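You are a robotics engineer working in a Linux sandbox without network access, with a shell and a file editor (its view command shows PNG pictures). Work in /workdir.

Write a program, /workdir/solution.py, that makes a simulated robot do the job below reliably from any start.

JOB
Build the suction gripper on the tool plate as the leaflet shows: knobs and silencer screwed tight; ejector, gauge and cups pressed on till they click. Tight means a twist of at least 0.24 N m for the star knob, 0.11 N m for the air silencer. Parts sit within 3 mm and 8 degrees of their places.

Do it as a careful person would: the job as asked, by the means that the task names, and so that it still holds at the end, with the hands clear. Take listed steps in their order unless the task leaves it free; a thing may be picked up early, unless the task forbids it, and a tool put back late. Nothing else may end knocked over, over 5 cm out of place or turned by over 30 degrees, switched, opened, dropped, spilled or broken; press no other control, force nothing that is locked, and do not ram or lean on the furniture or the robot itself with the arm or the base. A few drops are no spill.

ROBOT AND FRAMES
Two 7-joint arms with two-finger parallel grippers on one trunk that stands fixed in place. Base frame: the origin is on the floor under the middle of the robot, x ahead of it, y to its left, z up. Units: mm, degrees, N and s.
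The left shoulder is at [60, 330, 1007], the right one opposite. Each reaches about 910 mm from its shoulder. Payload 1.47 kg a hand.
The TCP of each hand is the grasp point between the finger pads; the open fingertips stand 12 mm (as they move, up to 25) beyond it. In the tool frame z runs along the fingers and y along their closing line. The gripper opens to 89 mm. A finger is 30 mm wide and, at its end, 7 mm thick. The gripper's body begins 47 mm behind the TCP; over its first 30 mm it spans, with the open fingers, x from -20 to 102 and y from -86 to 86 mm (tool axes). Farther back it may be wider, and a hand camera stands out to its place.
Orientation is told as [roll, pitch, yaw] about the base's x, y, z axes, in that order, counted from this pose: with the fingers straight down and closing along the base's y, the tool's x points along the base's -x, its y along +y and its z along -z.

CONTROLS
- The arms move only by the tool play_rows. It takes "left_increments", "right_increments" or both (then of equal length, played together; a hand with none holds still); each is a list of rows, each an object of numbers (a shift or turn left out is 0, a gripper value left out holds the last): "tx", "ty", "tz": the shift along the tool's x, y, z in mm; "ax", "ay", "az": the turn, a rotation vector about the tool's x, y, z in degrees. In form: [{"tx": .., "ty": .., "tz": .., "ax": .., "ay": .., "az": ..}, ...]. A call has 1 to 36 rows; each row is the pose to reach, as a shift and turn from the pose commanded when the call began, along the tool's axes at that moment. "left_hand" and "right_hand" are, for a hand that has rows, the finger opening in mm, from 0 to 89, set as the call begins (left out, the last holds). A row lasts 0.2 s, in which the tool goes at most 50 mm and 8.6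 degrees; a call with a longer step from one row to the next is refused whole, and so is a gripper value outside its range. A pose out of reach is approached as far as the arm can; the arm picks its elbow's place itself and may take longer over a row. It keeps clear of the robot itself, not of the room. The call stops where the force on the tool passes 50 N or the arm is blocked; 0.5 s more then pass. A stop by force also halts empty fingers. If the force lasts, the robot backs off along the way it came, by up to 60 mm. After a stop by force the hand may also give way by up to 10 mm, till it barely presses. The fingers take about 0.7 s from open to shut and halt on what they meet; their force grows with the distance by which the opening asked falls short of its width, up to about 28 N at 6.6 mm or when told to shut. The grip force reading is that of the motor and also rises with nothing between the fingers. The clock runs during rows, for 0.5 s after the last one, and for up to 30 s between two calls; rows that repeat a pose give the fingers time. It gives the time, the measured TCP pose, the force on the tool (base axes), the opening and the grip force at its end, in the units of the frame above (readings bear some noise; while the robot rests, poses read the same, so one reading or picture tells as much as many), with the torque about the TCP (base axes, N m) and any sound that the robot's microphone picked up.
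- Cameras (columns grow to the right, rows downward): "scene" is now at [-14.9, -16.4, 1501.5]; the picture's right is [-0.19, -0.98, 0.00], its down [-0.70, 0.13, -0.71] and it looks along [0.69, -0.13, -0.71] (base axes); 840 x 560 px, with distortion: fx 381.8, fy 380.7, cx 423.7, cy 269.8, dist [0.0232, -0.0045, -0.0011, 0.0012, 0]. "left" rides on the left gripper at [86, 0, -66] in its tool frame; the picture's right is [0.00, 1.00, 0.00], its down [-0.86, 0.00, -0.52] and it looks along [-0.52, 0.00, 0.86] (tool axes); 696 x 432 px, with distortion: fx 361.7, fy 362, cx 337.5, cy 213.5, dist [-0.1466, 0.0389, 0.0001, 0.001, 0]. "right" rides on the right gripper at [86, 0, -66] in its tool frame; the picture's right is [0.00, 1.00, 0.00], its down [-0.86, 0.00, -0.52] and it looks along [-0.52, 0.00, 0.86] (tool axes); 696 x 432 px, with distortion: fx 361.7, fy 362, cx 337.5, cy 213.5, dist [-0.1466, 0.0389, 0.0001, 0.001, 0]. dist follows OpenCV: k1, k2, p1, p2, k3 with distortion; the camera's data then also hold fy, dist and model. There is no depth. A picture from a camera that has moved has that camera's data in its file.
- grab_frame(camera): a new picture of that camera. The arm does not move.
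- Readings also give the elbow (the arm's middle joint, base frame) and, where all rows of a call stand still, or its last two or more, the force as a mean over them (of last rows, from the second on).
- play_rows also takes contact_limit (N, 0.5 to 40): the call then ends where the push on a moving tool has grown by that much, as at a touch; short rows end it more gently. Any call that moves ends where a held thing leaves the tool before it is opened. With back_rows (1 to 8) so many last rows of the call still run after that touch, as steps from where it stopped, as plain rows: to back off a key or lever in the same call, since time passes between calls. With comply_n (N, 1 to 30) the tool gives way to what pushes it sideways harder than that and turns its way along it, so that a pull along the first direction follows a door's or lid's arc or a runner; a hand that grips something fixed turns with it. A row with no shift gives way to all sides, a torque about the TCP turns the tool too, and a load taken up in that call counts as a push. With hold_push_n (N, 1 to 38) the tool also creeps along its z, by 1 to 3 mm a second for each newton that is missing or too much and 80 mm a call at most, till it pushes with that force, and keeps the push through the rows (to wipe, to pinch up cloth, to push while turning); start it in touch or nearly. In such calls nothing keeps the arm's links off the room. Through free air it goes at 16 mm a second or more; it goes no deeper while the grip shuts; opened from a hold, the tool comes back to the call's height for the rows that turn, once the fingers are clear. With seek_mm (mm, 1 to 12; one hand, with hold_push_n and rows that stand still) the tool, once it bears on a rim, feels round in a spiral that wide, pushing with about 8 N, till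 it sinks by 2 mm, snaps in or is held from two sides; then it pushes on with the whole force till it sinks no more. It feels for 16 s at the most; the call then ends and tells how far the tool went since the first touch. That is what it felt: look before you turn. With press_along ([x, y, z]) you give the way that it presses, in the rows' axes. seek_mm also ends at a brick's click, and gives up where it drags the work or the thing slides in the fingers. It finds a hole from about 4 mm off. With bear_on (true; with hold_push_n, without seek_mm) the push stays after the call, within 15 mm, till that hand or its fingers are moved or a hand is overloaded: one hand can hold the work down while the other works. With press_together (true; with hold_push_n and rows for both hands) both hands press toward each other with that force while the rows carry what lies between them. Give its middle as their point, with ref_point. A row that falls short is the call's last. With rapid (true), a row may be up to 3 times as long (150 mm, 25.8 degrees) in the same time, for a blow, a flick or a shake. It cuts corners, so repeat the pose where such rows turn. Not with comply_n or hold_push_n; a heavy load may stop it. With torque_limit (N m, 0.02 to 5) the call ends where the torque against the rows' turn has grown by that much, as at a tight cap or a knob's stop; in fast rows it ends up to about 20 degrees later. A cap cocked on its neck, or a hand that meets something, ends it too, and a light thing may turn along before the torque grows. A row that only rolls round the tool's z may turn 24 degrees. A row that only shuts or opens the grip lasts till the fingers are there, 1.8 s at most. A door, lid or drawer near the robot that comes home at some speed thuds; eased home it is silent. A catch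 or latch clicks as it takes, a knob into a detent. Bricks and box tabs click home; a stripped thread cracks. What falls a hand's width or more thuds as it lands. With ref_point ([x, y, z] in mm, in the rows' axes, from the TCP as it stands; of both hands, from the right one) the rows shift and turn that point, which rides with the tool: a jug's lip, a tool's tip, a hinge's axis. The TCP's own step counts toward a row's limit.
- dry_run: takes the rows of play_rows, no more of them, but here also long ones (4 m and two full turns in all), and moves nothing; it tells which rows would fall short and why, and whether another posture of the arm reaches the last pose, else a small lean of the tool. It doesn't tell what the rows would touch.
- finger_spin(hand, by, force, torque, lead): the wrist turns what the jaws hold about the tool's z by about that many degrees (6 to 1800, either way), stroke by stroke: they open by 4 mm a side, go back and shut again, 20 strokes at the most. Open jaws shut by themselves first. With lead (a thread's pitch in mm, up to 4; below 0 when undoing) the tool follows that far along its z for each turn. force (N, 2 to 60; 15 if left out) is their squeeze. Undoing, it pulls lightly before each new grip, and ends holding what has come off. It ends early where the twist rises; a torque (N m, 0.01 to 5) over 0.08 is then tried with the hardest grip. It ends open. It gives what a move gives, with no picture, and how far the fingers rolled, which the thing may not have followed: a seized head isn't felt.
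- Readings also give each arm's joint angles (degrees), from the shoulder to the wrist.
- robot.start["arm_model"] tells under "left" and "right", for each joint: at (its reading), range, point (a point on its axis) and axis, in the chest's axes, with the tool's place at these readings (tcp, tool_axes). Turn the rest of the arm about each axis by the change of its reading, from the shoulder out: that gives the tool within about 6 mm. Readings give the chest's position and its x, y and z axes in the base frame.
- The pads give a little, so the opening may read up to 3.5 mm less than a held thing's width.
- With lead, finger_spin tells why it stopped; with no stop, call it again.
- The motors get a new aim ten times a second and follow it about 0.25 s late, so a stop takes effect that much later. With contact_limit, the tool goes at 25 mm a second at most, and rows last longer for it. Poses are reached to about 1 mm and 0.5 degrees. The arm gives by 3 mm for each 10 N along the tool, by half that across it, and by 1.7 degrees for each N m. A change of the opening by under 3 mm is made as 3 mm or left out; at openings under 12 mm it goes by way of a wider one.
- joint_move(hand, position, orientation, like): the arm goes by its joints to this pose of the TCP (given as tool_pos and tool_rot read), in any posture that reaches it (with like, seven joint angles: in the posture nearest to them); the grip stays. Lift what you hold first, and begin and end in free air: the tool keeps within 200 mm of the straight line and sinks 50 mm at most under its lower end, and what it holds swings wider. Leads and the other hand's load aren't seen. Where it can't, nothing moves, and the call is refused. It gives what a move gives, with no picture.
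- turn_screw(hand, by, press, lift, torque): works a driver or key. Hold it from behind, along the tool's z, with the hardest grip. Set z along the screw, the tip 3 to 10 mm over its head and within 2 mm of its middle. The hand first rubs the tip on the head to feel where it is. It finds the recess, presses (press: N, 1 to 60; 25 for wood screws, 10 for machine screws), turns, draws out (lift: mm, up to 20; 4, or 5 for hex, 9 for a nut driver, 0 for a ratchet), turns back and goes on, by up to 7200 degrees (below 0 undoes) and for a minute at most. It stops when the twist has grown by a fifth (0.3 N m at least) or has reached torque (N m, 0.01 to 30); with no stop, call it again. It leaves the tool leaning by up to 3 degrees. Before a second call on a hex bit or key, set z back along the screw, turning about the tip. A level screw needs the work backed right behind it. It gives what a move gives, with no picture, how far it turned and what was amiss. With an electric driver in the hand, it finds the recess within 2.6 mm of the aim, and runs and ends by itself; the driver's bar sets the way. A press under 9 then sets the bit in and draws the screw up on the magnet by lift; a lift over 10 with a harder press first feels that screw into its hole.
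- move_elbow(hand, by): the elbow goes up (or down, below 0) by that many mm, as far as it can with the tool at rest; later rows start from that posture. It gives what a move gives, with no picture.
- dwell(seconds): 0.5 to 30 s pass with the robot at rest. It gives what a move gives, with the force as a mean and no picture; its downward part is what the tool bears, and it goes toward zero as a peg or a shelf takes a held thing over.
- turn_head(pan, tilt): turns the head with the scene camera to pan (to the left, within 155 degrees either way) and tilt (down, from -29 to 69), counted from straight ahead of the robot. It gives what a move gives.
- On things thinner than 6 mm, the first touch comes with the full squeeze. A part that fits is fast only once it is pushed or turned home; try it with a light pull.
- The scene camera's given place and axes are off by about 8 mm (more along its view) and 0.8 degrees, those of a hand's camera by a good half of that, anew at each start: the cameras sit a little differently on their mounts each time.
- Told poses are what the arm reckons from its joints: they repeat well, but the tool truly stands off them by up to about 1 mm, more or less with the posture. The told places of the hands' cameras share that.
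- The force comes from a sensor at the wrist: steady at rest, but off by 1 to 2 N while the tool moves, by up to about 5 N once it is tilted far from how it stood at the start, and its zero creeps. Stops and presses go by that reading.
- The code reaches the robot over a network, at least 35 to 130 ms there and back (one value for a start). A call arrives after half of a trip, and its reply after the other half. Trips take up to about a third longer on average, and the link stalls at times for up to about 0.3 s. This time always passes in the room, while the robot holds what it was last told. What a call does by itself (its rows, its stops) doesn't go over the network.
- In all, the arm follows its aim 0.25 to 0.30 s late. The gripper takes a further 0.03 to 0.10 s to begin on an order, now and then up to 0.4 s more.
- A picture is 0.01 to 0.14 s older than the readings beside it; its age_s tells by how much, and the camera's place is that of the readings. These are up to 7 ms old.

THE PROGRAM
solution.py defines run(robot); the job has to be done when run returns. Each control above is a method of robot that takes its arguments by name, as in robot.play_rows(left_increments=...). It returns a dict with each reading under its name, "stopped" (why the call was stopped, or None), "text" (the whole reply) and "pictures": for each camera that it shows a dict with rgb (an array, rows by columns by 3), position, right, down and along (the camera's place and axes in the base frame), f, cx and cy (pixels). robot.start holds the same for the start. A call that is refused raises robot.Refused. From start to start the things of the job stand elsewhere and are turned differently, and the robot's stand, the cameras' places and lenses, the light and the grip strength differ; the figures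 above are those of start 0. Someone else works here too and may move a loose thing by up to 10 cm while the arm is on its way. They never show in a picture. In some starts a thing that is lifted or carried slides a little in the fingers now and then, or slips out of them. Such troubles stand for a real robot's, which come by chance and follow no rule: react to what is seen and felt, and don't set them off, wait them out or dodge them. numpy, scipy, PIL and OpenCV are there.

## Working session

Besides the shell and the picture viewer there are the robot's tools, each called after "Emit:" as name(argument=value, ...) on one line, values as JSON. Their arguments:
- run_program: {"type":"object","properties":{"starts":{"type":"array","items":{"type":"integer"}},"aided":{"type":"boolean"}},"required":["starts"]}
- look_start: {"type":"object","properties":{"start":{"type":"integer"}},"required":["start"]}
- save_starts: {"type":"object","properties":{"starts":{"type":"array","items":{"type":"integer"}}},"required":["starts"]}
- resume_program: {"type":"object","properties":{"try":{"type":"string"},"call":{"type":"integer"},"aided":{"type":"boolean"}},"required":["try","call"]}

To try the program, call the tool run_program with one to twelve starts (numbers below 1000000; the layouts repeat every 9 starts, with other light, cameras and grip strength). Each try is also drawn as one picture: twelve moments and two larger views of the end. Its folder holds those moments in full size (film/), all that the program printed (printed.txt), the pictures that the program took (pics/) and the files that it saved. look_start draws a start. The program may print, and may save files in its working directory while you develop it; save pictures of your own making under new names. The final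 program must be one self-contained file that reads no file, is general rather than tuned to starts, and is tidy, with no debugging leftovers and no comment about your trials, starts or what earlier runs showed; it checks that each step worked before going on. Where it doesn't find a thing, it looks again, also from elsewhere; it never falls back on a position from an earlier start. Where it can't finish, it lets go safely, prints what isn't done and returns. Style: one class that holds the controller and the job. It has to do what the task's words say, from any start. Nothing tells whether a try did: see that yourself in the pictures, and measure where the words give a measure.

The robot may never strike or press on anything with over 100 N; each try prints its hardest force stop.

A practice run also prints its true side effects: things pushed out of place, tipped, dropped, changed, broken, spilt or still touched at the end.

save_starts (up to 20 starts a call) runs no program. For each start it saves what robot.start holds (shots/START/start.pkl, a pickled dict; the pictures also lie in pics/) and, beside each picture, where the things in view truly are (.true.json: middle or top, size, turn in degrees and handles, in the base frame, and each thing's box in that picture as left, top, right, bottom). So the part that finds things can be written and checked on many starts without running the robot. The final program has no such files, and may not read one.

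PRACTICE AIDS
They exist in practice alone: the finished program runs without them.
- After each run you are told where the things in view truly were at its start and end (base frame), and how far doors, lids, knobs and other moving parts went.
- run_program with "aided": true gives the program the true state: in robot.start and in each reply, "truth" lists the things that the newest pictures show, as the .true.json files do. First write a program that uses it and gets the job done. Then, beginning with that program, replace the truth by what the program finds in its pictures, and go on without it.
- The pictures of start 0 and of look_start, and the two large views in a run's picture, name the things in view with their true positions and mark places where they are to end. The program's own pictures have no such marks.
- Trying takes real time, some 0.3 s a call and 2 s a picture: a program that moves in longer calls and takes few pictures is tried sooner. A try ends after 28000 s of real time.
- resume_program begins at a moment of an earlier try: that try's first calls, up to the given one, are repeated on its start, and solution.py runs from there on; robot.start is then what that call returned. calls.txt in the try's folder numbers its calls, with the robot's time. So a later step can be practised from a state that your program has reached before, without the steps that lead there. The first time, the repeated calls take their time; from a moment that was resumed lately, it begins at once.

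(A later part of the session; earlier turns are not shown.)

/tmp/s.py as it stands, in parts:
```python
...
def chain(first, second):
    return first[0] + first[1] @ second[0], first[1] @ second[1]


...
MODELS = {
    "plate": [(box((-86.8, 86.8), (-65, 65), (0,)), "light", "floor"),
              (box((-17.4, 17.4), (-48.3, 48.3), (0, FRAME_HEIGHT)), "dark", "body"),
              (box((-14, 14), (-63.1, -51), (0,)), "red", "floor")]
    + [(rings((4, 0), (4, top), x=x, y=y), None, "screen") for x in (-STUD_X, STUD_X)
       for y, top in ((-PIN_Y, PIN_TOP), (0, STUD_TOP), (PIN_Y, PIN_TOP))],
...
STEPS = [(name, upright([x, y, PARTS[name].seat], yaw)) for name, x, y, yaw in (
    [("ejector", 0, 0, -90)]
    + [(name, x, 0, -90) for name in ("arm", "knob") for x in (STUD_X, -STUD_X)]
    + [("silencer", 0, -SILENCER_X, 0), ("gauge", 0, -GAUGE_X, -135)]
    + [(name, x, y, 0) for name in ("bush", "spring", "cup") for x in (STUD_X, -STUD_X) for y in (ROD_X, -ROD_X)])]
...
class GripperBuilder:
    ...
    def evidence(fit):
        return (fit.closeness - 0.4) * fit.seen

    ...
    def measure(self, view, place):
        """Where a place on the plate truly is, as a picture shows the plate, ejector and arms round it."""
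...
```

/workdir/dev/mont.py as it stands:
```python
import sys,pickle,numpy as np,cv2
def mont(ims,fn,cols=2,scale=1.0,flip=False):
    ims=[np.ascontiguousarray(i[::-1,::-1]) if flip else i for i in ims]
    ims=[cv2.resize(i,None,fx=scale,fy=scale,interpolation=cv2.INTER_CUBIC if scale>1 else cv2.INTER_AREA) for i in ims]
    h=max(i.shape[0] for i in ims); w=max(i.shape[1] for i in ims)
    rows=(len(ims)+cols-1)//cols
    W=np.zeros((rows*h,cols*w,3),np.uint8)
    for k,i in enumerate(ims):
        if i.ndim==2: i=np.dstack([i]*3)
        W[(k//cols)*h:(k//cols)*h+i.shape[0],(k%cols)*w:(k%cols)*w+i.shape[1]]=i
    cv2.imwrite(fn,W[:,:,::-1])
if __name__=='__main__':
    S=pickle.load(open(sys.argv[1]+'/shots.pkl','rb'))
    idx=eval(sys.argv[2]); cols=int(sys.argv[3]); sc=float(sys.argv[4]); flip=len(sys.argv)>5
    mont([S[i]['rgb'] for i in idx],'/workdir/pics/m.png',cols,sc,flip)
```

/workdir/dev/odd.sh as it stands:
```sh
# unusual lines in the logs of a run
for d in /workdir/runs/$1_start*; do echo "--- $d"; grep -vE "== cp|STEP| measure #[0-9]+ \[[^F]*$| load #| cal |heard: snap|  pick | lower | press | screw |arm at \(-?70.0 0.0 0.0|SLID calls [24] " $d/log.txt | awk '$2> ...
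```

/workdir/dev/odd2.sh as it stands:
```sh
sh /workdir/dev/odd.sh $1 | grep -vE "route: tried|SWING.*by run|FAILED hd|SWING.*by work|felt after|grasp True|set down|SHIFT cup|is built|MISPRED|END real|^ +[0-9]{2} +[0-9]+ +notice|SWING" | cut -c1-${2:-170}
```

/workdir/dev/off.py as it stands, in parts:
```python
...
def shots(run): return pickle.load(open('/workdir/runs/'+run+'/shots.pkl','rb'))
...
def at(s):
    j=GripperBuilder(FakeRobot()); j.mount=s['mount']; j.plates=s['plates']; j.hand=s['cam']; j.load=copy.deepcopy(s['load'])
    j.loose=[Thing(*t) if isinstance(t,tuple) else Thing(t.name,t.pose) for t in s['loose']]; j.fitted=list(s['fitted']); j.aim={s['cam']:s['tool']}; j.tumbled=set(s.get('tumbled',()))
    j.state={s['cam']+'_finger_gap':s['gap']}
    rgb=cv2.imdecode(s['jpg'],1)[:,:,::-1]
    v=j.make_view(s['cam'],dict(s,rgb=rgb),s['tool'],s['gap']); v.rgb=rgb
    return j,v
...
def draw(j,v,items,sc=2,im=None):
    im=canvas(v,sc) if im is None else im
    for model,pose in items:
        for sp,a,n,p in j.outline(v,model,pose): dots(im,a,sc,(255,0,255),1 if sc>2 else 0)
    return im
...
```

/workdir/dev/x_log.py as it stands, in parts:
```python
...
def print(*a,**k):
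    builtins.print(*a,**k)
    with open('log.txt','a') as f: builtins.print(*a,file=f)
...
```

Emit:
run_program(starts=[143,144,145,146,147,148,149,150,151,152,153,154])

```text
start 143: the program ran to its end; ended at 1591 s after 924 calls; force stops 0; side effects: none; picture: runs/055_start143/film.png
truly, at the start (base frame, mm): cup arm middle [686.0, 136.0, 778.0], turned 16.0 degrees; guide bush middle [543.0, -136.0, 748.0], turned 80.0 degrees; coil spring middle [643.0, -145.0, 753.0], turned 80.0 degrees; guide bush middle [558.0, -273.0, 748.0], turned 108.0 degrees; coil spring middle [522.0, -223.0, 753.0], turned 57.0 degrees; cup arm middle [701.0, 243.0, 778.0], turned 2.0 degrees; guide bush middle [520.0, -269.0, 748.0], turned 82.0 degrees; coil spring middle [648.0, -326.0, 753.0], turned 86.0 degrees; guide bush middle [686.0, -364.0, 748.0], turned 101.0 degrees; coil spring middle [564.0, -337.0, 753.0], turned 75.0 degrees; star knob middle [525.0, 259.0, 751.0], turned 69.0 degrees; suction cup middle [744.0, -144.0, 760.0], turned 82.0 degrees; suction cup middle [584.0, -196.0, 760.0], turned 78.0 degrees; star knob middle [580.0, 396.0, 751.0], turned 84.0 degrees; suction cup middle [690.0, -251.0, 760.0], turned 108.0 degrees; suction cup middle [785.0, -309.0, 760.0], turned 56.0 degrees
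truly, at the end (base frame, mm): cup arm middle [780.0, -20.0, 823.0], turned -90.0 degrees; guide bush middle [781.0, 77.0, 814.0], turned 90.0 degrees; coil spring middle [641.0, -117.0, 835.0], turned 31.0 degrees; guide bush middle [781.0, -117.0, 814.0], turned 119.0 degrees; coil spring middle [640.0, 77.0, 835.0], turned 78.0 degrees; cup arm middle [640.0, -20.0, 823.0], turned -90.0 degrees; guide bush middle [640.0, 77.0, 814.0], turned 113.0 degrees; coil spring middle [780.0, 78.0, 835.0], turned 115.0 degrees; guide bush middle [641.0, -117.0, 814.0], turned 141.0 degrees; coil spring middle [781.0, -116.0, 835.0], turned 95.0 degrees; star knob middle [640.0, -20.0, 812.0], turned 47.0 degrees; suction cup middle [640.0, 77.0, 868.0], turned 99.0 degrees; suction cup middle [640.0, -117.0, 868.0], turned 88.0 degrees; star knob middle [780.0, -20.0, 812.0], turned 51.0 degrees; suction cup middle [780.0, -117.0, 868.0], turned 119.0 degrees; suction cup middle [780.0, 77.0, 868.0], turned 86.0 degrees
The suction gripper is built.

start 144: the program ran to its end; ended at 2024 s after 1154 calls; force stops 0; side effects: none; picture: runs/055_start144/film.png
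truly, at the start (base frame, mm): cup arm middle [673.0, 124.0, 778.0], turned 30.0 degrees; guide bush middle [611.0, -167.0, 748.0], turned 86.0 degrees; coil spring middle [611.0, -103.0, 753.0], turned 106.0 degrees; guide bush middle [550.0, -178.0, 748.0], turned 103.0 degrees; coil spring middle [530.0, -226.0, 753.0], turned 95.0 degrees; cup arm middle [750.0, 246.0, 778.0], turned -3.0 degrees; guide bush middle [530.0, -300.0, 748.0], turned 67.0 degrees; coil spring middle [656.0, -265.0, 753.0], turned 64.0 degrees; guide bush middle [550.0, -356.0, 748.0], turned 119.0 degrees; coil spring middle [749.0, -297.0, 753.0], turned 80.0 degrees; star knob middle [532.0, 306.0, 751.0], turned 61.0 degrees; suction cup middle [739.0, -249.0, 760.0], turned 88.0 degrees; suction cup middle [587.0, -254.0, 760.0], turned 85.0 degrees; star knob middle [544.0, 389.0, 751.0], turned 120.0 degrees; suction cup middle [700.0, -155.0, 760.0], turned 114.0 degrees; suction cup middle [719.0, -365.0, 760.0], turned 117.0 degrees
truly, at the end (base frame, mm): cup arm middle [780.0, -19.0, 823.0], turned -90.0 degrees; guide bush middle [640.0, -117.0, 814.0], turned 66.0 degrees; coil spring middle [780.0, -116.0, 835.0], turned 106.0 degrees; guide bush middle [640.0, 77.0, 814.0], turned 151.0 degrees; coil spring middle [640.0, -116.0, 835.0], turned 105.0 degrees; cup arm middle [640.0, -19.0, 823.0], turned -90.0 degrees; guide bush middle [780.0, -116.0, 814.0], turned 90.0 degrees; coil spring middle [780.0, 78.0, 835.0], turned 75.0 degrees; guide bush middle [780.0, 78.0, 814.0], turned 149.0 degrees; coil spring middle [640.0, 78.0, 835.0], turned 30.0 degrees; star knob middle [640.0, -20.0, 812.0], turned 21.0 degrees; suction cup middle [640.0, 78.0,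 868.0], turned 118.0 degrees; suction cup middle [640.0, -116.0, 868.0], turned 76.0 degrees; star knob middle [780.0, -20.0, 812.0], turned 76.0 degrees; suction cup middle [780.0, 78.0, 868.0], turned 57.0 degrees; suction cup middle [780.0, -116.0, 868.0], turned 141.0 degrees
Trouble: a move was stopped in row 3 (right hand): the arm was blocked.
Trouble: a move was stopped in row 3 (right hand): the arm was blocked.
Trouble: a move was stopped in row 3 (right hand): the arm was blocked.
The suction gripper is built.

start 145: the program ran to its end; ended at 1533 s after 896 calls; force stops 0; side effects: none; picture: runs/055_start145/film.png
truly, at the start (base frame, mm): cup arm middle [674.0, 128.0, 778.0], turned -29.0 degrees; guide bush middle [638.0, -148.0, 748.0], turned 60.0 degrees; coil spring middle [638.0, -204.0, 753.0], turned 57.0 degrees; guide bush middle [525.0, -154.0, 748.0], turned 55.0 degrees; coil spring middle [629.0, -289.0, 753.0], turned 124.0 degrees; cup arm middle [791.0, 247.0, 778.0], turned -3.0 degrees; guide bush middle [555.0, -216.0, 748.0], turned 66.0 degrees; coil spring middle [582.0, -286.0, 753.0], turned 59.0 degrees; guide bush middle [673.0, -405.0, 748.0], turned 111.0 degrees; coil spring middle [649.0, -334.0, 753.0], turned 53.0 degrees; star knob middle [578.0, 243.0, 751.0], turned 89.0 degrees; suction cup middle [717.0, -162.0, 760.0], turned 63.0 degrees; suction cup middle [735.0, -250.0, 760.0], turned 101.0 degrees; star knob middle [568.0, 319.0, 751.0], turned 109.0 degrees; suction cup middle [800.0, -220.0, 760.0], turned 90.0 degrees; suction cup middle [734.0, -355.0, 760.0], turned 100.0 degrees
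truly, at the end (base frame, mm): cup arm middle [780.0, -19.0, 823.0], turned -90.0 degrees; guide bush middle [641.0, -117.0, 814.0], turned 0.0 degrees; coil spring middle [780.0, 78.0, 835.0], turned 77.0 degrees; guide bush middle [780.0, 77.0, 814.0], turned 65.0 degrees; coil spring middle [781.0, -117.0, 835.0], turned 134.0 degrees; cup arm middle [640.0, -20.0, 823.0], turned -90.0 degrees; guide bush middle [781.0, -116.0, 814.0], turned 76.0 degrees; coil spring middle [640.0, -117.0, 835.0], turned 79.0 degrees; guide bush middle [641.0, 77.0, 814.0], turned 162.0 degrees; coil spring middle [640.0, 78.0, 835.0], turned 83.0 degrees; star knob middle [780.0, -20.0, 812.0], turned 83.0 degrees; suction cup middle [640.0, -117.0, 868.0], turned 23.0 degrees; suction cup middle [640.0, 77.0, 868.0], turned 132.0 degrees; star knob middle [640.0, -20.0, 812.0], turned 73.0 degrees; suction cup middle [780.0, 78.0, 868.0], turned 110.0 degrees; suction cup middle [781.0, -116.0, 868.0], turned 122.0 degrees
The suction gripper is built.

start 146: the program ran to its end; ended at 1554 s after 916 calls; force stops 0; side effects: none; picture: runs/055_start146/film.png
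truly, at the start (base frame, mm): cup arm middle [671.0, 156.0, 778.0], turned 14.0 degrees; guide bush middle [527.0, -222.0, 748.0], turned 58.0 degrees; coil spring middle [693.0, -228.0, 753.0], turned 82.0 degrees; guide bush middle [694.0, -169.0, 748.0], turned 74.0 degrees; coil spring middle [623.0, -261.0, 753.0], turned 111.0 degrees; cup arm middle [666.0, 237.0, 778.0], turned 2.0 degrees; guide bush middle [571.0, -281.0, 748.0], turned 111.0 degrees; coil spring middle [522.0, -304.0, 753.0], turned 69.0 degrees; guide bush middle [578.0, -388.0, 748.0], turned 58.0 degrees; coil spring middle [753.0, -376.0, 753.0], turned 102.0 degrees; star knob middle [626.0, 320.0, 751.0], turned 74.0 degrees; suction cup middle [591.0, -127.0, 760.0], turned 127.0 degrees; suction cup middle [730.0, -290.0, 760.0], turned 100.0 degrees; star knob middle [542.0, 355.0, 751.0], turned 79.0 degrees; suction cup middle [780.0, -210.0, 760.0], turned 112.0 degrees; suction cup middle [824.0, -325.0, 760.0], turned 72.0 degrees
truly, at the end (base frame, mm): cup arm middle [780.0, -20.0, 823.0], turned -90.0 degrees; guide bush middle [780.0, 78.0, 814.0], turned 78.0 degrees; coil spring middle [780.0, 78.0, 835.0], turned 103.0 degrees; guide bush middle [641.0, -117.0, 814.0], turned 34.0 degrees; coil spring middle [781.0, -116.0, 835.0], turned 121.0 degrees; cup arm middle [640.0, -20.0, 823.0], turned -90.0 degrees; guide bush middle [641.0, 77.0, 814.0], turned 141.0 degrees; coil spring middle [641.0, -118.0, 835.0], turned 97.0 degrees; guide bush middle [781.0, -117.0, 814.0], turned 89.0 degrees; coil spring middle [641.0, 77.0, 835.0], turned 132.0 degrees; star knob middle [640.0, -20.0, 812.0], turned 47.0 degrees; suction cup middle [640.0, 77.0, 868.0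], turned 157.0 degrees; suction cup middle [781.0, -117.0, 868.0], turned 121.0 degrees; star knob middle [780.0, -20.0, 812.0], turned 54.0 degrees; suction cup middle [640.0, -117.0, 868.0], turned 73.0 degrees; suction cup middle [780.0, 77.0, 868.0], turned 102.0 degrees
The suction gripper is built.

start 147: the program ran to its end; ended at 1580 s after 920 calls; force stops 0; side effects: none; picture: runs/055_start147/film.png
truly, at the start (base frame, mm): cup arm middle [702.0, 125.0, 778.0], turned 12.0 degrees; guide bush middle [535.0, -188.0, 748.0], turned 98.0 degrees; coil spring middle [676.0, -184.0, 753.0], turned 75.0 degrees; guide bush middle [588.0, -189.0, 748.0], turned 64.0 degrees; coil spring middle [532.0, -236.0, 753.0], turned 113.0 degrees; cup arm middle [736.0, 249.0, 778.0], turned 9.0 degrees; guide bush middle [513.0, -282.0, 748.0], turned 71.0 degrees; coil spring middle [564.0, -301.0, 753.0], turned 117.0 degrees; guide bush middle [678.0, -453.0, 748.0], turned 68.0 degrees; coil spring middle [519.0, -382.0, 753.0], turned 54.0 degrees; star knob middle [544.0, 235.0, 751.0], turned 56.0 degrees; suction cup middle [735.0, -236.0, 760.0], turned 92.0 degrees; suction cup middle [704.0, -334.0, 760.0], turned 87.0 degrees; star knob middle [564.0, 421.0, 751.0], turned 114.0 degrees; suction cup middle [738.0, -155.0, 760.0], turned 64.0 degrees; suction cup middle [787.0, -345.0, 760.0], turned 97.0 degrees
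truly, at the end (base frame, mm): cup arm middle [780.0, -20.0, 823.0], turned -90.0 degrees; guide bush middle [641.0, -117.0, 814.0], turned 109.0 degrees; coil spring middle [641.0, -116.0, 835.0], turned 56.0 degrees; guide bush middle [640.0, 78.0, 814.0], turned 94.0 degrees; coil spring middle [780.0, 78.0, 835.0], turned 134.0 degrees; cup arm middle [640.0, -20.0, 823.0], turned -90.0 degrees; guide bush middle [781.0, -117.0, 814.0], turned 82.0 degrees; coil spring middle [780.0, -117.0, 835.0], turned 138.0 degrees; guide bush middle [780.0, 78.0, 814.0], turned 116.0 degrees; coil spring middle [640.0, 78.0, 835.0], turned 95.0 degrees; star knob middle [640.0, -20.0, 812.0], turned 50.0 degrees; suction cup middle [640.0, 77.0, 868.0], turned 122.0 degrees; suction cup middle [780.0, 77.0, 868.0], turned 117.0 degrees; star knob middle [780.0, -20.0, 812.0], turned 78.0 degrees; suction cup middle [640.0, -117.0, 868.0], turned 104.0 degrees; suction cup middle [780.0, -117.0, 868.0], turned 118.0 degrees
The suction gripper is built.

start 148: the program ran to its end; ended at 1555 s after 940 calls; force stops 0; side effects: none; picture: runs/055_start148/film.png
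truly, at the start (base frame, mm): cup arm middle [732.0, 144.0, 778.0], turned -4.0 degrees; guide bush middle [625.0, -95.0, 748.0], turned 120.0 degrees; coil spring middle [621.0, -211.0, 753.0], turned 121.0 degrees; guide bush middle [593.0, -146.0, 748.0], turned 100.0 degrees; coil spring middle [555.0, -143.0, 753.0], turned 67.0 degrees; cup arm middle [828.0, 246.0, 778.0], turned 5.0 degrees; guide bush middle [512.0, -328.0, 748.0], turned 95.0 degrees; coil spring middle [648.0, -318.0, 753.0], turned 74.0 degrees; guide bush middle [597.0, -285.0, 748.0], turned 106.0 degrees; coil spring middle [599.0, -352.0, 753.0], turned 65.0 degrees; star knob middle [594.0, 269.0, 751.0], turned 121.0 degrees; suction cup middle [698.0, -154.0, 760.0], turned 94.0 degrees; suction cup middle [697.0, -255.0, 760.0], turned 80.0 degrees; star knob middle [521.0, 332.0, 751.0], turned 87.0 degrees; suction cup middle [786.0, -200.0, 760.0], turned 91.0 degrees; suction cup middle [740.0, -358.0, 760.0], turned 77.0 degrees
truly, at the end (base frame, mm): cup arm middle [780.0, -19.0, 823.0], turned -90.0 degrees; guide bush middle [780.0, -117.0, 814.0], turned 90.0 degrees; coil spring middle [640.0, 78.0, 835.0], turned 141.0 degrees; guide bush middle [641.0, -117.0, 814.0], turned 121.0 degrees; coil spring middle [781.0, 78.0, 835.0], turned 77.0 degrees; cup arm middle [640.0, -20.0, 823.0], turned -90.0 degrees; guide bush middle [781.0, 78.0, 814.0], turned 125.0 degrees; coil spring middle [780.0, -116.0, 835.0], turned 84.0 degrees; guide bush middle [640.0, 77.0, 814.0], turned 146.0 degrees; coil spring middle [641.0, -116.0, 835.0], turned 85.0 degrees; star knob middle [780.0, -20.0, 812.0], turned 104.0 degrees; suction cup middle [640.0, -117.0,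 868.0], turned 44.0 degrees; suction cup middle [780.0, -116.0, 868.0], turned 90.0 degrees; star knob middle [640.0, -20.0, 812.0], turned 48.0 degrees; suction cup middle [640.0, 77.0, 868.0], turned 71.0 degrees; suction cup middle [780.0, 78.0, 868.0], turned 108.0 degrees
The suction gripper is built.

start 149: the program ran to its end; ended at 1685 s after 1005 calls; force stops 0; side effects: none; picture: runs/055_start149/film.png
truly, at the start (base frame, mm): cup arm middle [675.0, 141.0, 778.0], turned 17.0 degrees; guide bush middle [585.0, -191.0, 748.0], turned 103.0 degrees; coil spring middle [563.0, -115.0, 753.0], turned 81.0 degrees; guide bush middle [573.0, -274.0, 748.0], turned 56.0 degrees; coil spring middle [743.0, -263.0, 753.0], turned 54.0 degrees; cup arm middle [681.0, 245.0, 778.0], turned -4.0 degrees; guide bush middle [530.0, -284.0, 748.0], turned 58.0 degrees; coil spring middle [629.0, -267.0, 753.0], turned 100.0 degrees; guide bush middle [571.0, -378.0, 748.0], turned 96.0 degrees; coil spring middle [631.0, -429.0, 753.0], turned 93.0 degrees; star knob middle [544.0, 335.0, 751.0], turned 95.0 degrees; suction cup middle [712.0, -161.0, 760.0], turned 108.0 degrees; suction cup middle [690.0, -347.0, 760.0], turned 93.0 degrees; star knob middle [577.0, 396.0, 751.0], turned 74.0 degrees; suction cup middle [817.0, -122.0, 760.0], turned 107.0 degrees; suction cup middle [765.0, -360.0, 760.0], turned 61.0 degrees
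truly, at the end (base frame, mm): cup arm middle [780.0, -20.0, 823.0], turned -90.0 degrees; guide bush middle [640.0, -117.0, 814.0], turned 114.0 degrees; coil spring middle [779.0, 77.0, 835.0], turned 99.0 degrees; guide bush middle [779.0, 77.0, 814.0], turned 75.0 degrees; coil spring middle [640.0, 78.0, 835.0], turned 64.0 degrees; cup arm middle [640.0, -20.0, 823.0], turned -90.0 degrees; guide bush middle [780.0, -117.0, 814.0], turned 68.0 degrees; coil spring middle [780.0, -117.0, 835.0], turned 110.0 degrees; guide bush middle [640.0, 77.0, 814.0], turned 146.0 degrees; coil spring middle [640.0, -116.0, 835.0], turned 90.0 degrees; star knob middle [780.0, -20.0, 812.0], turned 77.0 degrees; suction cup middle [640.0, -117.0, 868.0], turned 68.0 degrees; suction cup middle [780.0, 77.0, 868.0], turned 123.0 degrees; star knob middle [640.0, -20.0, 812.0], turned 58.0 degrees; suction cup middle [780.0, -117.0, 868.0], turned 97.0 degrees; suction cup middle [640.0, 77.0, 868.0], turned 100.0 degrees
Trouble: a part slipped out of the fingers.
The suction gripper is built.

start 150: the program ran to its end; ended at 1625 s after 939 calls; force stops 0; side effects: none; picture: runs/055_start150/film.png
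truly, at the start (base frame, mm): cup arm middle [638.0, 132.0, 778.0], turned -10.0 degrees; guide bush middle [599.0, -77.0, 748.0], turned 63.0 degrees; coil spring middle [531.0, -65.0, 753.0], turned 50.0 degrees; guide bush middle [653.0, -142.0, 748.0], turned 79.0 degrees; coil spring middle [549.0, -166.0, 753.0], turned 88.0 degrees; cup arm middle [731.0, 219.0, 778.0], turned 1.0 degrees; guide bush middle [584.0, -204.0, 748.0], turned 116.0 degrees; coil spring middle [702.0, -203.0, 753.0], turned 84.0 degrees; guide bush middle [539.0, -372.0, 748.0], turned 72.0 degrees; coil spring middle [555.0, -278.0, 753.0], turned 118.0 degrees; star knob middle [533.0, 295.0, 751.0], turned 118.0 degrees; suction cup middle [714.0, -147.0, 760.0], turned 103.0 degrees; suction cup middle [701.0, -258.0, 760.0], turned 90.0 degrees; star knob middle [717.0, 285.0, 751.0], turned 77.0 degrees; suction cup middle [804.0, -240.0, 760.0], turned 107.0 degrees; suction cup middle [743.0, -343.0, 760.0], turned 70.0 degrees
truly, at the end (base frame, mm): cup arm middle [780.0, -20.0, 823.0], turned -90.0 degrees; guide bush middle [640.0, 77.0, 814.0], turned 93.0 degrees; coil spring middle [781.0, 77.0, 835.0], turned 49.0 degrees; guide bush middle [641.0, -117.0, 814.0], turned 0.0 degrees; coil spring middle [780.0, -117.0, 835.0], turned 78.0 degrees; cup arm middle [640.0, -20.0, 823.0], turned -90.0 degrees; guide bush middle [779.0, -117.0, 814.0], turned 105.0 degrees; coil spring middle [641.0, -118.0, 835.0], turned 114.0 degrees; guide bush middle [781.0, 77.0, 814.0], turned 111.0 degrees; coil spring middle [639.0, 77.0, 835.0], turned 137.0 degrees; star knob middle [640.0, -20.0, 812.0], turned 103.0 degrees; suction cup middle [781.0, 77.0, 868.0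], turned 124.0 degrees; suction cup middle [640.0, 77.0, 868.0], turned 120.0 degrees; star knob middle [780.0, -20.0, 812.0], turned 52.0 degrees; suction cup middle [780.0, -117.0, 868.0], turned 118.0 degrees; suction cup middle [640.0, -117.0, 868.0], turned 90.0 degrees
The suction gripper is built.

start 151: the program ran to its end; ended at 1635 s after 986 calls; force stops 0; side effects: none; picture: runs/055_start151/film.png
truly, at the start (base frame, mm): cup arm middle [719.0, 122.0, 778.0], turned 18.0 degrees; guide bush middle [638.0, -168.0, 748.0], turned 74.0 degrees; coil spring middle [725.0, -136.0, 753.0], turned 92.0 degrees; guide bush middle [570.0, -157.0, 748.0], turned 74.0 degrees; coil spring middle [602.0, -255.0, 753.0], turned 76.0 degrees; cup arm middle [696.0, 241.0, 778.0], turned 2.0 degrees; guide bush middle [525.0, -281.0, 748.0], turned 100.0 degrees; coil spring middle [575.0, -205.0, 753.0], turned 118.0 degrees; guide bush middle [561.0, -352.0, 748.0], turned 80.0 degrees; coil spring middle [568.0, -310.0, 753.0], turned 59.0 degrees; star knob middle [598.0, 329.0, 751.0], turned 74.0 degrees; suction cup middle [705.0, -203.0, 760.0], turned 91.0 degrees; suction cup middle [687.0, -273.0, 760.0], turned 80.0 degrees; star knob middle [584.0, 390.0, 751.0], turned 106.0 degrees; suction cup middle [773.0, -221.0, 760.0], turned 92.0 degrees; suction cup middle [701.0, -368.0, 760.0], turned 116.0 degrees
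truly, at the end (base frame, mm): cup arm middle [780.0, -19.0, 823.0], turned -90.0 degrees; guide bush middle [640.0, -117.0, 814.0], turned 55.0 degrees; coil spring middle [640.0, -116.0, 835.0], turned 52.0 degrees; guide bush middle [780.0, -117.0, 814.0], turned 76.0 degrees; coil spring middle [781.0, 78.0, 835.0], turned 94.0 degrees; cup arm middle [640.0, -20.0, 823.0], turned -90.0 degrees; guide bush middle [781.0, 78.0, 814.0], turned 119.0 degrees; coil spring middle [640.0, 78.0, 835.0], turned 128.0 degrees; guide bush middle [640.0, 77.0, 814.0], turned 110.0 degrees; coil spring middle [781.0, -116.0, 835.0], turned 79.0 degrees; star knob middle [640.0, -20.0, 812.0], turned 47.0 degrees; suction cup middle [640.0, -117.0, 868.0], turned 91.0 degrees; suction cup middle [640.0, 77.0, 868.0], turned 120.0 degrees; star knob middle [780.0, -20.0, 812.0], turned 78.0 degrees; suction cup middle [780.0, 78.0, 868.0], turned 111.0 degrees; suction cup middle [780.0, -116.0, 868.0], turned 136.0 degrees
Trouble: the bush has shifted in the fingers.
The suction gripper is built.

start 152: the program ran to its end; ended at 1591 s after 956 calls; force stops 0; side effects: none; picture: runs/055_start152/film.png
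truly, at the start (base frame, mm): cup arm middle [686.0, 136.0, 778.0], turned 16.0 degrees; guide bush middle [543.0, -136.0, 748.0], turned 80.0 degrees; coil spring middle [643.0, -145.0, 753.0], turned 80.0 degrees; guide bush middle [558.0, -273.0, 748.0], turned 108.0 degrees; coil spring middle [522.0, -223.0, 753.0], turned 57.0 degrees; cup arm middle [701.0, 243.0, 778.0], turned 2.0 degrees; guide bush middle [520.0, -269.0, 748.0], turned 82.0 degrees; coil spring middle [648.0, -326.0, 753.0], turned 86.0 degrees; guide bush middle [686.0, -364.0, 748.0], turned 101.0 degrees; coil spring middle [564.0, -337.0, 753.0], turned 75.0 degrees; star knob middle [525.0, 259.0, 751.0], turned 69.0 degrees; suction cup middle [744.0, -144.0, 760.0], turned 82.0 degrees; suction cup middle [584.0, -196.0, 760.0], turned 78.0 degrees; star knob middle [580.0, 396.0, 751.0], turned 84.0 degrees; suction cup middle [690.0, -251.0, 760.0], turned 108.0 degrees; suction cup middle [785.0, -309.0, 760.0], turned 56.0 degrees
truly, at the end (base frame, mm): cup arm middle [780.0, -20.0, 823.0], turned -90.0 degrees; guide bush middle [781.0, 77.0, 814.0], turned 89.0 degrees; coil spring middle [641.0, -117.0, 835.0], turned 31.0 degrees; guide bush middle [780.0, -117.0, 814.0], turned 118.0 degrees; coil spring middle [639.0, 77.0, 835.0], turned 77.0 degrees; cup arm middle [640.0, -20.0, 823.0], turned -90.0 degrees; guide bush middle [640.0, 77.0, 814.0], turned 112.0 degrees; coil spring middle [781.0, 77.0, 835.0], turned 105.0 degrees; guide bush middle [641.0, -117.0, 814.0], turned 140.0 degrees; coil spring middle [780.0, -117.0, 835.0], turned 95.0 degrees; star knob middle [640.0, -20.0, 812.0], turned 46.0 degrees; suction cup middle [640.0, 77.0, 868.0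], turned 112.0 degrees; suction cup middle [640.0, -117.0, 868.0], turned 89.0 degrees; star knob middle [780.0, -20.0, 812.0], turned 49.0 degrees; suction cup middle [779.0, -117.0, 868.0], turned 119.0 degrees; suction cup middle [781.0, 77.0, 868.0], turned 86.0 degrees
The suction gripper is built.

start 153: the program ran to its end; ended at 1567 s after 912 calls; force stops 0; side effects: none; picture: runs/055_start153/film.png
truly, at the start (base frame, mm): cup arm middle [673.0, 124.0, 778.0], turned 30.0 degrees; guide bush middle [611.0, -167.0, 748.0], turned 86.0 degrees; coil spring middle [611.0, -103.0, 753.0], turned 106.0 degrees; guide bush middle [550.0, -179.0, 748.0], turned 103.0 degrees; coil spring middle [529.0, -226.0, 753.0], turned 95.0 degrees; cup arm middle [750.0, 245.0, 778.0], turned -3.0 degrees; guide bush middle [530.0, -301.0, 748.0], turned 67.0 degrees; coil spring middle [656.0, -265.0, 753.0], turned 64.0 degrees; guide bush middle [550.0, -356.0, 748.0], turned 119.0 degrees; coil spring middle [749.0, -297.0, 753.0], turned 79.0 degrees; star knob middle [532.0, 306.0, 751.0], turned 61.0 degrees; suction cup middle [739.0, -249.0, 760.0], turned 88.0 degrees; suction cup middle [587.0, -254.0, 760.0], turned 85.0 degrees; star knob middle [544.0, 388.0, 751.0], turned 120.0 degrees; suction cup middle [700.0, -155.0, 760.0], turned 113.0 degrees; suction cup middle [719.0, -365.0, 760.0], turned 117.0 degrees
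truly, at the end (base frame, mm): cup arm middle [780.0, -20.0, 823.0], turned -90.0 degrees; guide bush middle [640.0, -117.0, 814.0], turned 56.0 degrees; coil spring middle [640.0, 78.0, 835.0], turned 97.0 degrees; guide bush middle [639.0, 77.0, 814.0], turned 152.0 degrees; coil spring middle [780.0, 78.0, 835.0], turned 115.0 degrees; cup arm middle [640.0, -20.0, 823.0], turned -90.0 degrees; guide bush middle [780.0, -116.0, 814.0], turned 87.0 degrees; coil spring middle [781.0, -117.0, 835.0], turned 47.0 degrees; guide bush middle [780.0, 78.0, 814.0], turned 149.0 degrees; coil spring middle [641.0, -118.0, 835.0], turned 19.0 degrees; star knob middle [640.0, -20.0, 812.0], turned 21.0 degrees; suction cup middle [640.0, 77.0, 868.0], turned 119.0 degrees; suction cup middle [780.0, 77.0, 868.0], turned 106.0 degrees; star knob middle [780.0, -20.0, 812.0], turned 79.0 degrees; suction cup middle [640.0, -117.0, 868.0], turned 64.0 degrees; suction cup middle [780.0, -117.0, 868.0], turned 137.0 degrees
The suction gripper is built.

start 154: the program ran to its end; ended at 1572 s after 914 calls; force stops 0; side effects: none; picture: runs/055_start154/film.png
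truly, at the start (base frame, mm): cup arm middle [674.0, 128.0, 778.0], turned -29.0 degrees; guide bush middle [638.0, -148.0, 748.0], turned 60.0 degrees; coil spring middle [638.0, -204.0, 753.0], turned 57.0 degrees; guide bush middle [525.0, -154.0, 748.0], turned 55.0 degrees; coil spring middle [629.0, -289.0, 753.0], turned 124.0 degrees; cup arm middle [791.0, 247.0, 778.0], turned -3.0 degrees; guide bush middle [555.0, -216.0, 748.0], turned 66.0 degrees; coil spring middle [582.0, -286.0, 753.0], turned 59.0 degrees; guide bush middle [673.0, -405.0, 748.0], turned 111.0 degrees; coil spring middle [649.0, -334.0, 753.0], turned 53.0 degrees; star knob middle [578.0, 243.0, 751.0], turned 89.0 degrees; suction cup middle [717.0, -162.0, 760.0], turned 63.0 degrees; suction cup middle [735.0, -250.0, 760.0], turned 101.0 degrees; star knob middle [568.0, 319.0, 751.0], turned 109.0 degrees; suction cup middle [800.0, -220.0, 760.0], turned 90.0 degrees; suction cup middle [734.0, -355.0, 760.0], turned 100.0 degrees
truly, at the end (base frame, mm): cup arm middle [780.0, -19.0, 823.0], turned -90.0 degrees; guide bush middle [640.0, -117.0, 814.0], turned 0.0 degrees; coil spring middle [779.0, 78.0, 835.0], turned 67.0 degrees; guide bush middle [780.0, 78.0, 814.0], turned 65.0 degrees; coil spring middle [780.0, -116.0, 835.0], turned 134.0 degrees; cup arm middle [640.0, -20.0, 823.0], turned -90.0 degrees; guide bush middle [780.0, -116.0, 814.0], turned 76.0 degrees; coil spring middle [640.0, -117.0, 835.0], turned 79.0 degrees; guide bush middle [640.0, 77.0, 814.0], turned 150.0 degrees; coil spring middle [640.0, 78.0, 835.0], turned 83.0 degrees; star knob middle [780.0, -20.0, 812.0], turned 85.0 degrees; suction cup middle [640.0, -117.0, 868.0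], turned 23.0 degrees; suction cup middle [640.0, 77.0, 868.0], turned 132.0 degrees; star knob middle [640.0, -20.0, 812.0], turned 79.0 degrees; suction cup middle [780.0, 78.0, 868.0], turned 109.0 degrees; suction cup middle [780.0, -116.0, 868.0], turned 121.0 degrees
The suction gripper is built.
```

```bash
cd /workdir; sh dev/odd2.sh 055 | awk '/start144/{s=1} /start145/{s=0} !s'; grep -h " screw " runs/054_start136/log.txt; grep -n -B8 -A60 -m1 "blocked" runs/055_start144/log.txt | cut -c1-220
```

```text
--- /workdir/runs/055_start143
--- /workdir/runs/055_start145
--- /workdir/runs/055_start146
 699  1271    grasp False gap 25.9
 700  1272   PICK FAILED None 25.9
 729  1312   notice #79 0.1s -spring[ 522 -303] missing {'spring': 1}
 732  1316   notice #80 0.1s +spring[ 517 -402] missing {}
--- /workdir/runs/055_start147
 581  1112   notice #53 0.1s +bush[ 702 -536] -bush[ 678 -453] missing {}
 582  1113   PICK FAILED None 27.6
--- /workdir/runs/055_start148
  49    67   SHIFT bush (625.1 -94.9 739.4 y0 t0) right hd 60 tilt 45 room 3.9 slant #16
 211   298   notice #37 0.1s -knob[594 269] missing {'knob': 1}
 212   299   PICK FAILED None 43.6
 216   302   notice #38 1.7s +knob[527 261] missing {}
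--- /workdir/runs/055_start149
 206   285   notice #38 0.2s +knob[517 240] -knob[544 335] missing {}
 207   286   PICK FAILED None 44.0
 791  1396    ! ['stopped in row 7 (right hand): the held thing left the tool; the commanded pose is now the measured one'] [ 627.4 -350.6  795.2] by travel travel
Trouble: a part slipped out of the fingers.
 797  1402   notice #86 0.2s +spring[ 636 -395]t90 missing {}
 800  1404   SHIFT spring (631.1 -406.8 747.5 y161 t90) right hd -19 tilt 30 room 11.8  #87
 820  1431   notice #89 0.1s +spring[ 540 -331]t90 missing {}
 823  1436   TIP spring (533.0 -343.3 747.5 y-34 t90) right hd 56 tilt -15 room 20.3  #90
 842  1466   notice #92 0.1s +spring[ 536 -338] missing {}
--- /workdir/runs/055_start150
--- /workdir/runs/055_start151
 535  1044   notice #46 0.1s +gauge[854 326] -gauge[828 397] missing {}
 536  1046   PICK FAILED None 44.4
Trouble: the bush has shifted in the fingers.
 612  1141   notice #55 0.3s +bush[ 572 -156] missing {}
--- /workdir/runs/055_start152
 470   872   notice #46 0.1s +silencer[904 315] -silencer[818 298] missing {}
 471   874   PICK FAILED None 33.3
--- /workdir/runs/055_start153
 686  1268   notice #70 0.1s +spring[ 625 -182] -spring[ 657 -266] missing {}
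 687  1269   PICK FAILED None 26.4
--- /workdir/runs/055_start154
 297   555    screw 29 -0.02 -0.08 -0.17 -0.23 -0.21 -0.22 | -0.22 -0.18 -0.21 0.06 0.14 0.12 0.17 -0.01 0.11 0.25
 425   855    screw 28 0.01 -0.06 -0.11 -0.16 -0.17 -0.16 | -0.19 -0.16 -0.18 0.03 0.16 0.04 0.18 0.03 0.21 0.45
 513  1045    screw 14 -0.02 -0.06 -0.15 -0.18 -0.18 -0.20 | -0.17 -0.03 -0.00 -0.03 0.04 -0.03 0.16 0.28 0.25 0.26
182- 845  1587 == cp 15 real 1665 cpu 57
183- 845  1587 STEP 15 cup [70. 97. 63.]
184- 848  1591   pick cup (540.1 -352.5 738.4 y0 t0) right hd 0 tilt 40 room 52.7  #93
185- 849  1591    route: tried 25 dry 1 strain 2.1 1.3s [-75  10  78 155  27 -20 -30] -> [-46  11  47 156  15 -25 -19] 
186- 859  1609    load #95 [ 0.1 -0.4  0. ] bias 0.4 sup 0.99/91 gap 37.5 
187- 862  1616    load #96 [ 0.1 -0.  -0. ] bias 0.4 sup 0.99/90 gap 37.5 
188- 862  1616    measure #96 [0. 0. 0.] 0.0 FAILED hd 30
189- 868  1625      lower [ 0.1  0.3 10.5] F [0.4 0.4 0.7] gap 37.5
190: 878  1638    ! ['stopped in row 3 (right hand): the arm was blocked; the commanded pose is now the measured one'] [774.7  78.  897.3] by push push
191- 878  1638    press 4/10.4 8/10.4 10/10.7 12/10.6 15/10.4 17/10.4 20/10.3 23/10.1 25/10.1 rise 10.0
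192-Trouble: a move was stopped in row 3 (right hand): the arm was blocked.
193- 879  1640    set down (539.3 -352.8 738.4 y0 t0)
194- 880  1640    route: tried 5 dry 1 strain 2.3 0.7s [ 45  55 -23  65  38  21 -22] -> [-44  24  46 154  22 -35 -30] L
195- 883  1650      felt after 21.6 of 32.0 F [-0.4  0.2  0.5]
196- 884  1652      felt after 0.3 of 10.0 F [-0.4  0.1  0.5]
197- 887  1654    route: tried 2 dry 1 strain 0.2 0.0s [-44  14  45 156  17 -28 -22] -> [-21 -18  23 156  27   8 -20] 
198- 890  1659   notice #97 0.8s +cup[ 535 -354] missing {}
199- 893  1663   pick cup (715.0 -365.2 738.4 y0 t0) right hd 0 tilt 40 room 36.9  #98
200- 904  1675    load #100 [-0. -0. -0.] bias 1.5 sup 0.56/90 gap 37.5 
201- 907  1682    load #101 [0. 0. 0.] bias 1.5 sup 0.58/90 gap 37.5 
202- 907  1682    measure #101 [1.5 0.6 0. ] -0.0  hd 30
203- 913  1690      lower [ 0.9  0.4 11.5] F [0.6 0.3 0.5] gap 37.5
204- 915  1694      lower [ 2.   0.6 10.9] F [ 0.  -0.4  0.1] gap 37.5
205- 929  1713    ! ['stopped in row 3 (right hand): the arm was blocked; the commanded pose is now the measured one'] [774.7  74.7 885.8] by push push
206- 929  1713    press 4/10.8 6/10.3 8/9.9 11/9.6 13/9.4 15/8.8 11/-0.4 14/-0.6 16/-0.8 18/-0.8 21/-0.9 24/-1.0 27/-1.2 rise -1.1
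207-Trouble: a move was stopped in row 3 (right hand): the arm was blocked.
208- 930  1714    set down (714.6 -365.1 738.4 y-0 t0)
209- 934  1724      felt after 21.4 of 32.0 F [ 0.  -0.3  0.1]
210- 935  1726      felt after 0.7 of 10.0 F [-0.2 -0.1  0.7]
211- 941  1732   notice #102 0.5s +cup[ 710 -365] missing {}
212- 944  1735   pick cup (534.0 -353.3 738.4 y0 t0) right hd 0 tilt 40 room 53.2  #103
213- 953  1746    load #105 [ 0.2 -0.6  0. ] bias 0.3 sup 0.99/90 gap 37.3 
214- 956  1753    load #106 [0. 0. 0.] bias 0.3 sup 1.00/91 gap 37.5 
215- 956  1753    measure #106 [0. 0. 0.] 0.0 FAILED hd 30
216- 962  1761      lower [ 0.4  0.2 10.5] F [ 0.1 -0.2  0.7] gap 37.5
217- 972  1775    ! ['stopped in row 3 (right hand): the arm was blocked; the commanded pose is now the measured one'] [775.   76.6 897.5] by push push
218- 972  1775    press 4/10.5 7/10.5 9/10.5 12/10.5 15/10.5 18/10.2 20/10.1 22/10.2 25/10.0 rise 9.8
219-Trouble: a move was stopped in row 3 (right hand): the arm was blocked.
220- 973  1776    set down (533.9 -353.7 738.4 y0 t0)
221- 977  1786      felt after 21.4 of 32.0 F [-0.6  0.   0.7]
222- 978  1788      felt after 0.3 of 10.0 F [-0.6 -0.2  1.1]
223- 984  1795   notice #107 0.9s +cup[ 530 -353] missing {}
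224- 987  1798   pick cup (529.6 -353.8 738.4 y0 t0) right hd 0 tilt 40 room 53.8  #108
225- 998  1811    load #110 [-0.2 -0.9  0. ] bias 0.8 sup 0.99/89 gap 37.3 
226-1001  1818    load #111 [-0.  0.  0.] bias 0.8 sup 0.99/89 gap 37.3 
227-1001  1818    measure #111 [1.6 0.3 0. ] -0.1  hd 30
228-1007  1826      lower [-0.1 -0.5 10.3] F [ 0.2 -0.2  0.3] gap 37.3
229-1014  1835    ! ['heard: snap'] [772.7  73.2 885.9] by push push
230-1018  1840    press 3/9.6 6/9.3 9/9.1 11/8.9 14/8.7 16/8.4 9/-2.7 rise -2.4
231-1020  1843 == cp 16 real 1924 cpu 66
232-1020  1843 STEP 16 cup [ 70. -97.  63.]
233-1023  1848   pick cup (709.9 -365.9 738.4 y0 t0) right hd 0 tilt 40 room 38.3  #112
234-1034  1860    load #114 [0.3 0.1 0. ] bias 1.5 sup 0.68/90 gap 37.5 
235-1037  1865    load #115 [0. 0. 0.] bias 1.5 sup 0.69/91 gap 37.5 
236-1037  1865    measure #115 [-0.8 -0.   0. ] -0.1  hd 20
237-1043  1873      lower [ 0.4 -0.5  9.6] F [-0.2 -0.3  0.8] gap 37.5
238-1047  1879    ! ['heard: snap'] [ 771.6 -119.8  886.9] by push push
239-1051  1886    press 4/9.5 8/9.5 11/9.7 4/-0.9 rise -0.8
240-1053  1888 == cp 17 real 1961 cpu 67
241-1053  1888 STEP 17 cup [-70.  97.  63.]
242-1056  1892   pick cup (734.7 -249.8 738.4 y0 t0) right hd 10 tilt 40 room 30.8  #116
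243-1067  1904    load #118 [0. 0. 0.] bias 1.5 sup 0.52/90 gap 37.3 
244-1070  1910    load #119 [ 0.4 -0.5  0. ] bias 1.5 sup 0.99/102 gap 43.5 
245-1070  1910    measure #119 [ 1.4 -1.5  0. ] 0.2  hd 40
246-1076  1918      lower [0.  0.3 8.6] F [-0.7 -0.2 -0.2] gap 44.0
247-1084  1928    ! ['heard: snap'] [632.7  71.7 887.7] by push push
248-1091  1937    press -0/6.0 0/2.2 3/0.9 7/0.8 10/0.7 14/0.7 17/0.5 19/-0.4 rise -0.4
249-1093  1940 == cp 18 real 2004 cpu 68
250-1093  1940 STEP 18 cup [-70. -97.  63.]
```

```bash
cd /workdir; grep -E " cal |measure" runs/055_start144/log.txt | cut -c1-100 | awk '{printf "%s | ", $0} NR%2==0{print ""}' | tr -s ' '; cat > dev/t93.py <<'E'
from off import *
S=shots('055_start144'); ims=[]
for i in (96,101,106,111):
    j,v=at(S[i]); place=chain(j.plate,STEPS[15][1])
    L=[]
    of=j.fit
    def fit(*a,**k):
        r=of(*a,**k); L.append((a[1],r)); print(i,r.pose[0]-place[0],'sup %.2f seen %d ev %.0f'%(r.support,r.seen,j.evidence(r))); return r
    j.fit=fit; j.measure(v,place)
    im=draw(j,v,[(L[0][0],L[0][1].pose),(MODELS['cup'],chain(v.tool,j.load.grip))],1); ims.append(im)
mont(ims,'/workdir/pics/m.png',2,1.0)
E
cd dev; python3 t93.py
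```

```text
 12 22 cal left 5 0.23 (709.5 -20.3 785.5 y0 t0) | 26 43 cal right 5 0.31 (707.2 -20.9 779.6 y0 t0) | 
 26 43 cal right 5 0.39 (706.7 -20.6 783.4 y0 t0) | 37 55 cal left 5 0.33 (709.4 -20.4 783.4 y-0 t0) | 
 63 92 measure #20 [-0.4 0.4 0. ] -0.0 hd -90 | 102 148 measure #24 [-0.2 0.1 0. ] 0.2 hd -89 | 
 118 176 measure #26 [-0.6 -0.3 0. ] 0.2 hd -25 | 125 185 measure #27 [-1. 0.2 0. ] 0.0 hd 25 | 
 158 235 measure #32 [-0.3 0.3 0. ] 0.1 hd -90 | 186 282 measure #37 [-0.5 0.2 0. ] -0.0 hd 13 | 
 318 589 measure #41 [-0.4 -0.4 0. ] 0.1 hd 7 | 443 886 measure #45 [0. 0.2 0. ] -0.0 hd 9 | 
 524 1069 measure #49 [-0.6 -0.2 0. ] -0.1 hd -19 | 569 1131 measure #53 [1.2 0.6 0. ] 0.1 hd 30 | 
 607 1200 measure #57 [-0.7 -0. 0. ] -0.0 hd 20 | 667 1304 measure #66 [ 2.1 -2.3 0. ] 0.1 hd 40 | 
 693 1344 measure #70 [-0.6 -2. 0. ] -0.1 hd 20 | 733 1404 measure #77 [ 0.7 -1. 0. ] 0.0 hd 30 | 
 761 1450 measure #81 [-1.3 -0.5 0. ] 0.0 hd 20 | 789 1497 measure #85 [ 0.1 -0. 0. ] 0.2 hd 30 | 
 834 1568 measure #92 [-0.1 -1.6 0. ] -0.1 hd 20 | 862 1616 measure #96 [0. 0. 0.] 0.0 FAILED hd 30 | 
 878 1638 ! ['stopped in row 3 (right hand): the arm was blocked; the commanded pose is now the | 907 1682 measure #101 [1.5 0.6 0. ] -0.0 hd 30 | 
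 929 1713 ! ['stopped in row 3 (right hand): the arm was blocked; the commanded pose is now the | 956 1753 measure #106 [0. 0. 0.] 0.0 FAILED hd 30 | 
 972 1775 ! ['stopped in row 3 (right hand): the arm was blocked; the commanded pose is now the | 1001 1818 measure #111 [1.6 0.3 0. ] -0.1 hd 30 | 
1037 1865 measure #115 [-0.8 -0. 0. ] -0.1 hd 20 | 1070 1910 measure #119 [ 1.4 -1.5 0. ] 0.2 hd 40 | 
1132 1994 measure #126 [-0.5 -1.4 0. ] -0.1 hd 20 | 96 [0.61 0.01 0.01] sup 0.29 seen 35 ev -4
96 [ 1.92 -2.64 -0.35] sup 0.80 seen 40 ev 14
96 [ 1.92 -2.64 -0.35] sup 0.80 seen 40 ev 14
101 [ 1.55  0.55 -0.65] sup 0.59 seen 41 ev 6
101 [ 1.7  -2.08 -0.67] sup 0.82 seen 40 ev 14
101 [ 1.69 -2.07 -0.67] sup 0.85 seen 40 ev 14
106 [ 1.71 -0.01 -0.36] sup 0.59 seen 39 ev 7
106 [ 1.9  -2.48 -0.09] sup 0.88 seen 34 ev 14
106 [ 1.9  -2.48 -0.09] sup 0.88 seen 34 ev 14
111 [ 1.57  0.28 -0.7 ] sup 0.61 seen 46 ev 8
111 [ 1.69 -2.11 -0.7 ] sup 0.88 seen 43 ev 17
111 [ 1.69 -2.11 -0.7 ] sup 0.88 seen 43 ev 17
```

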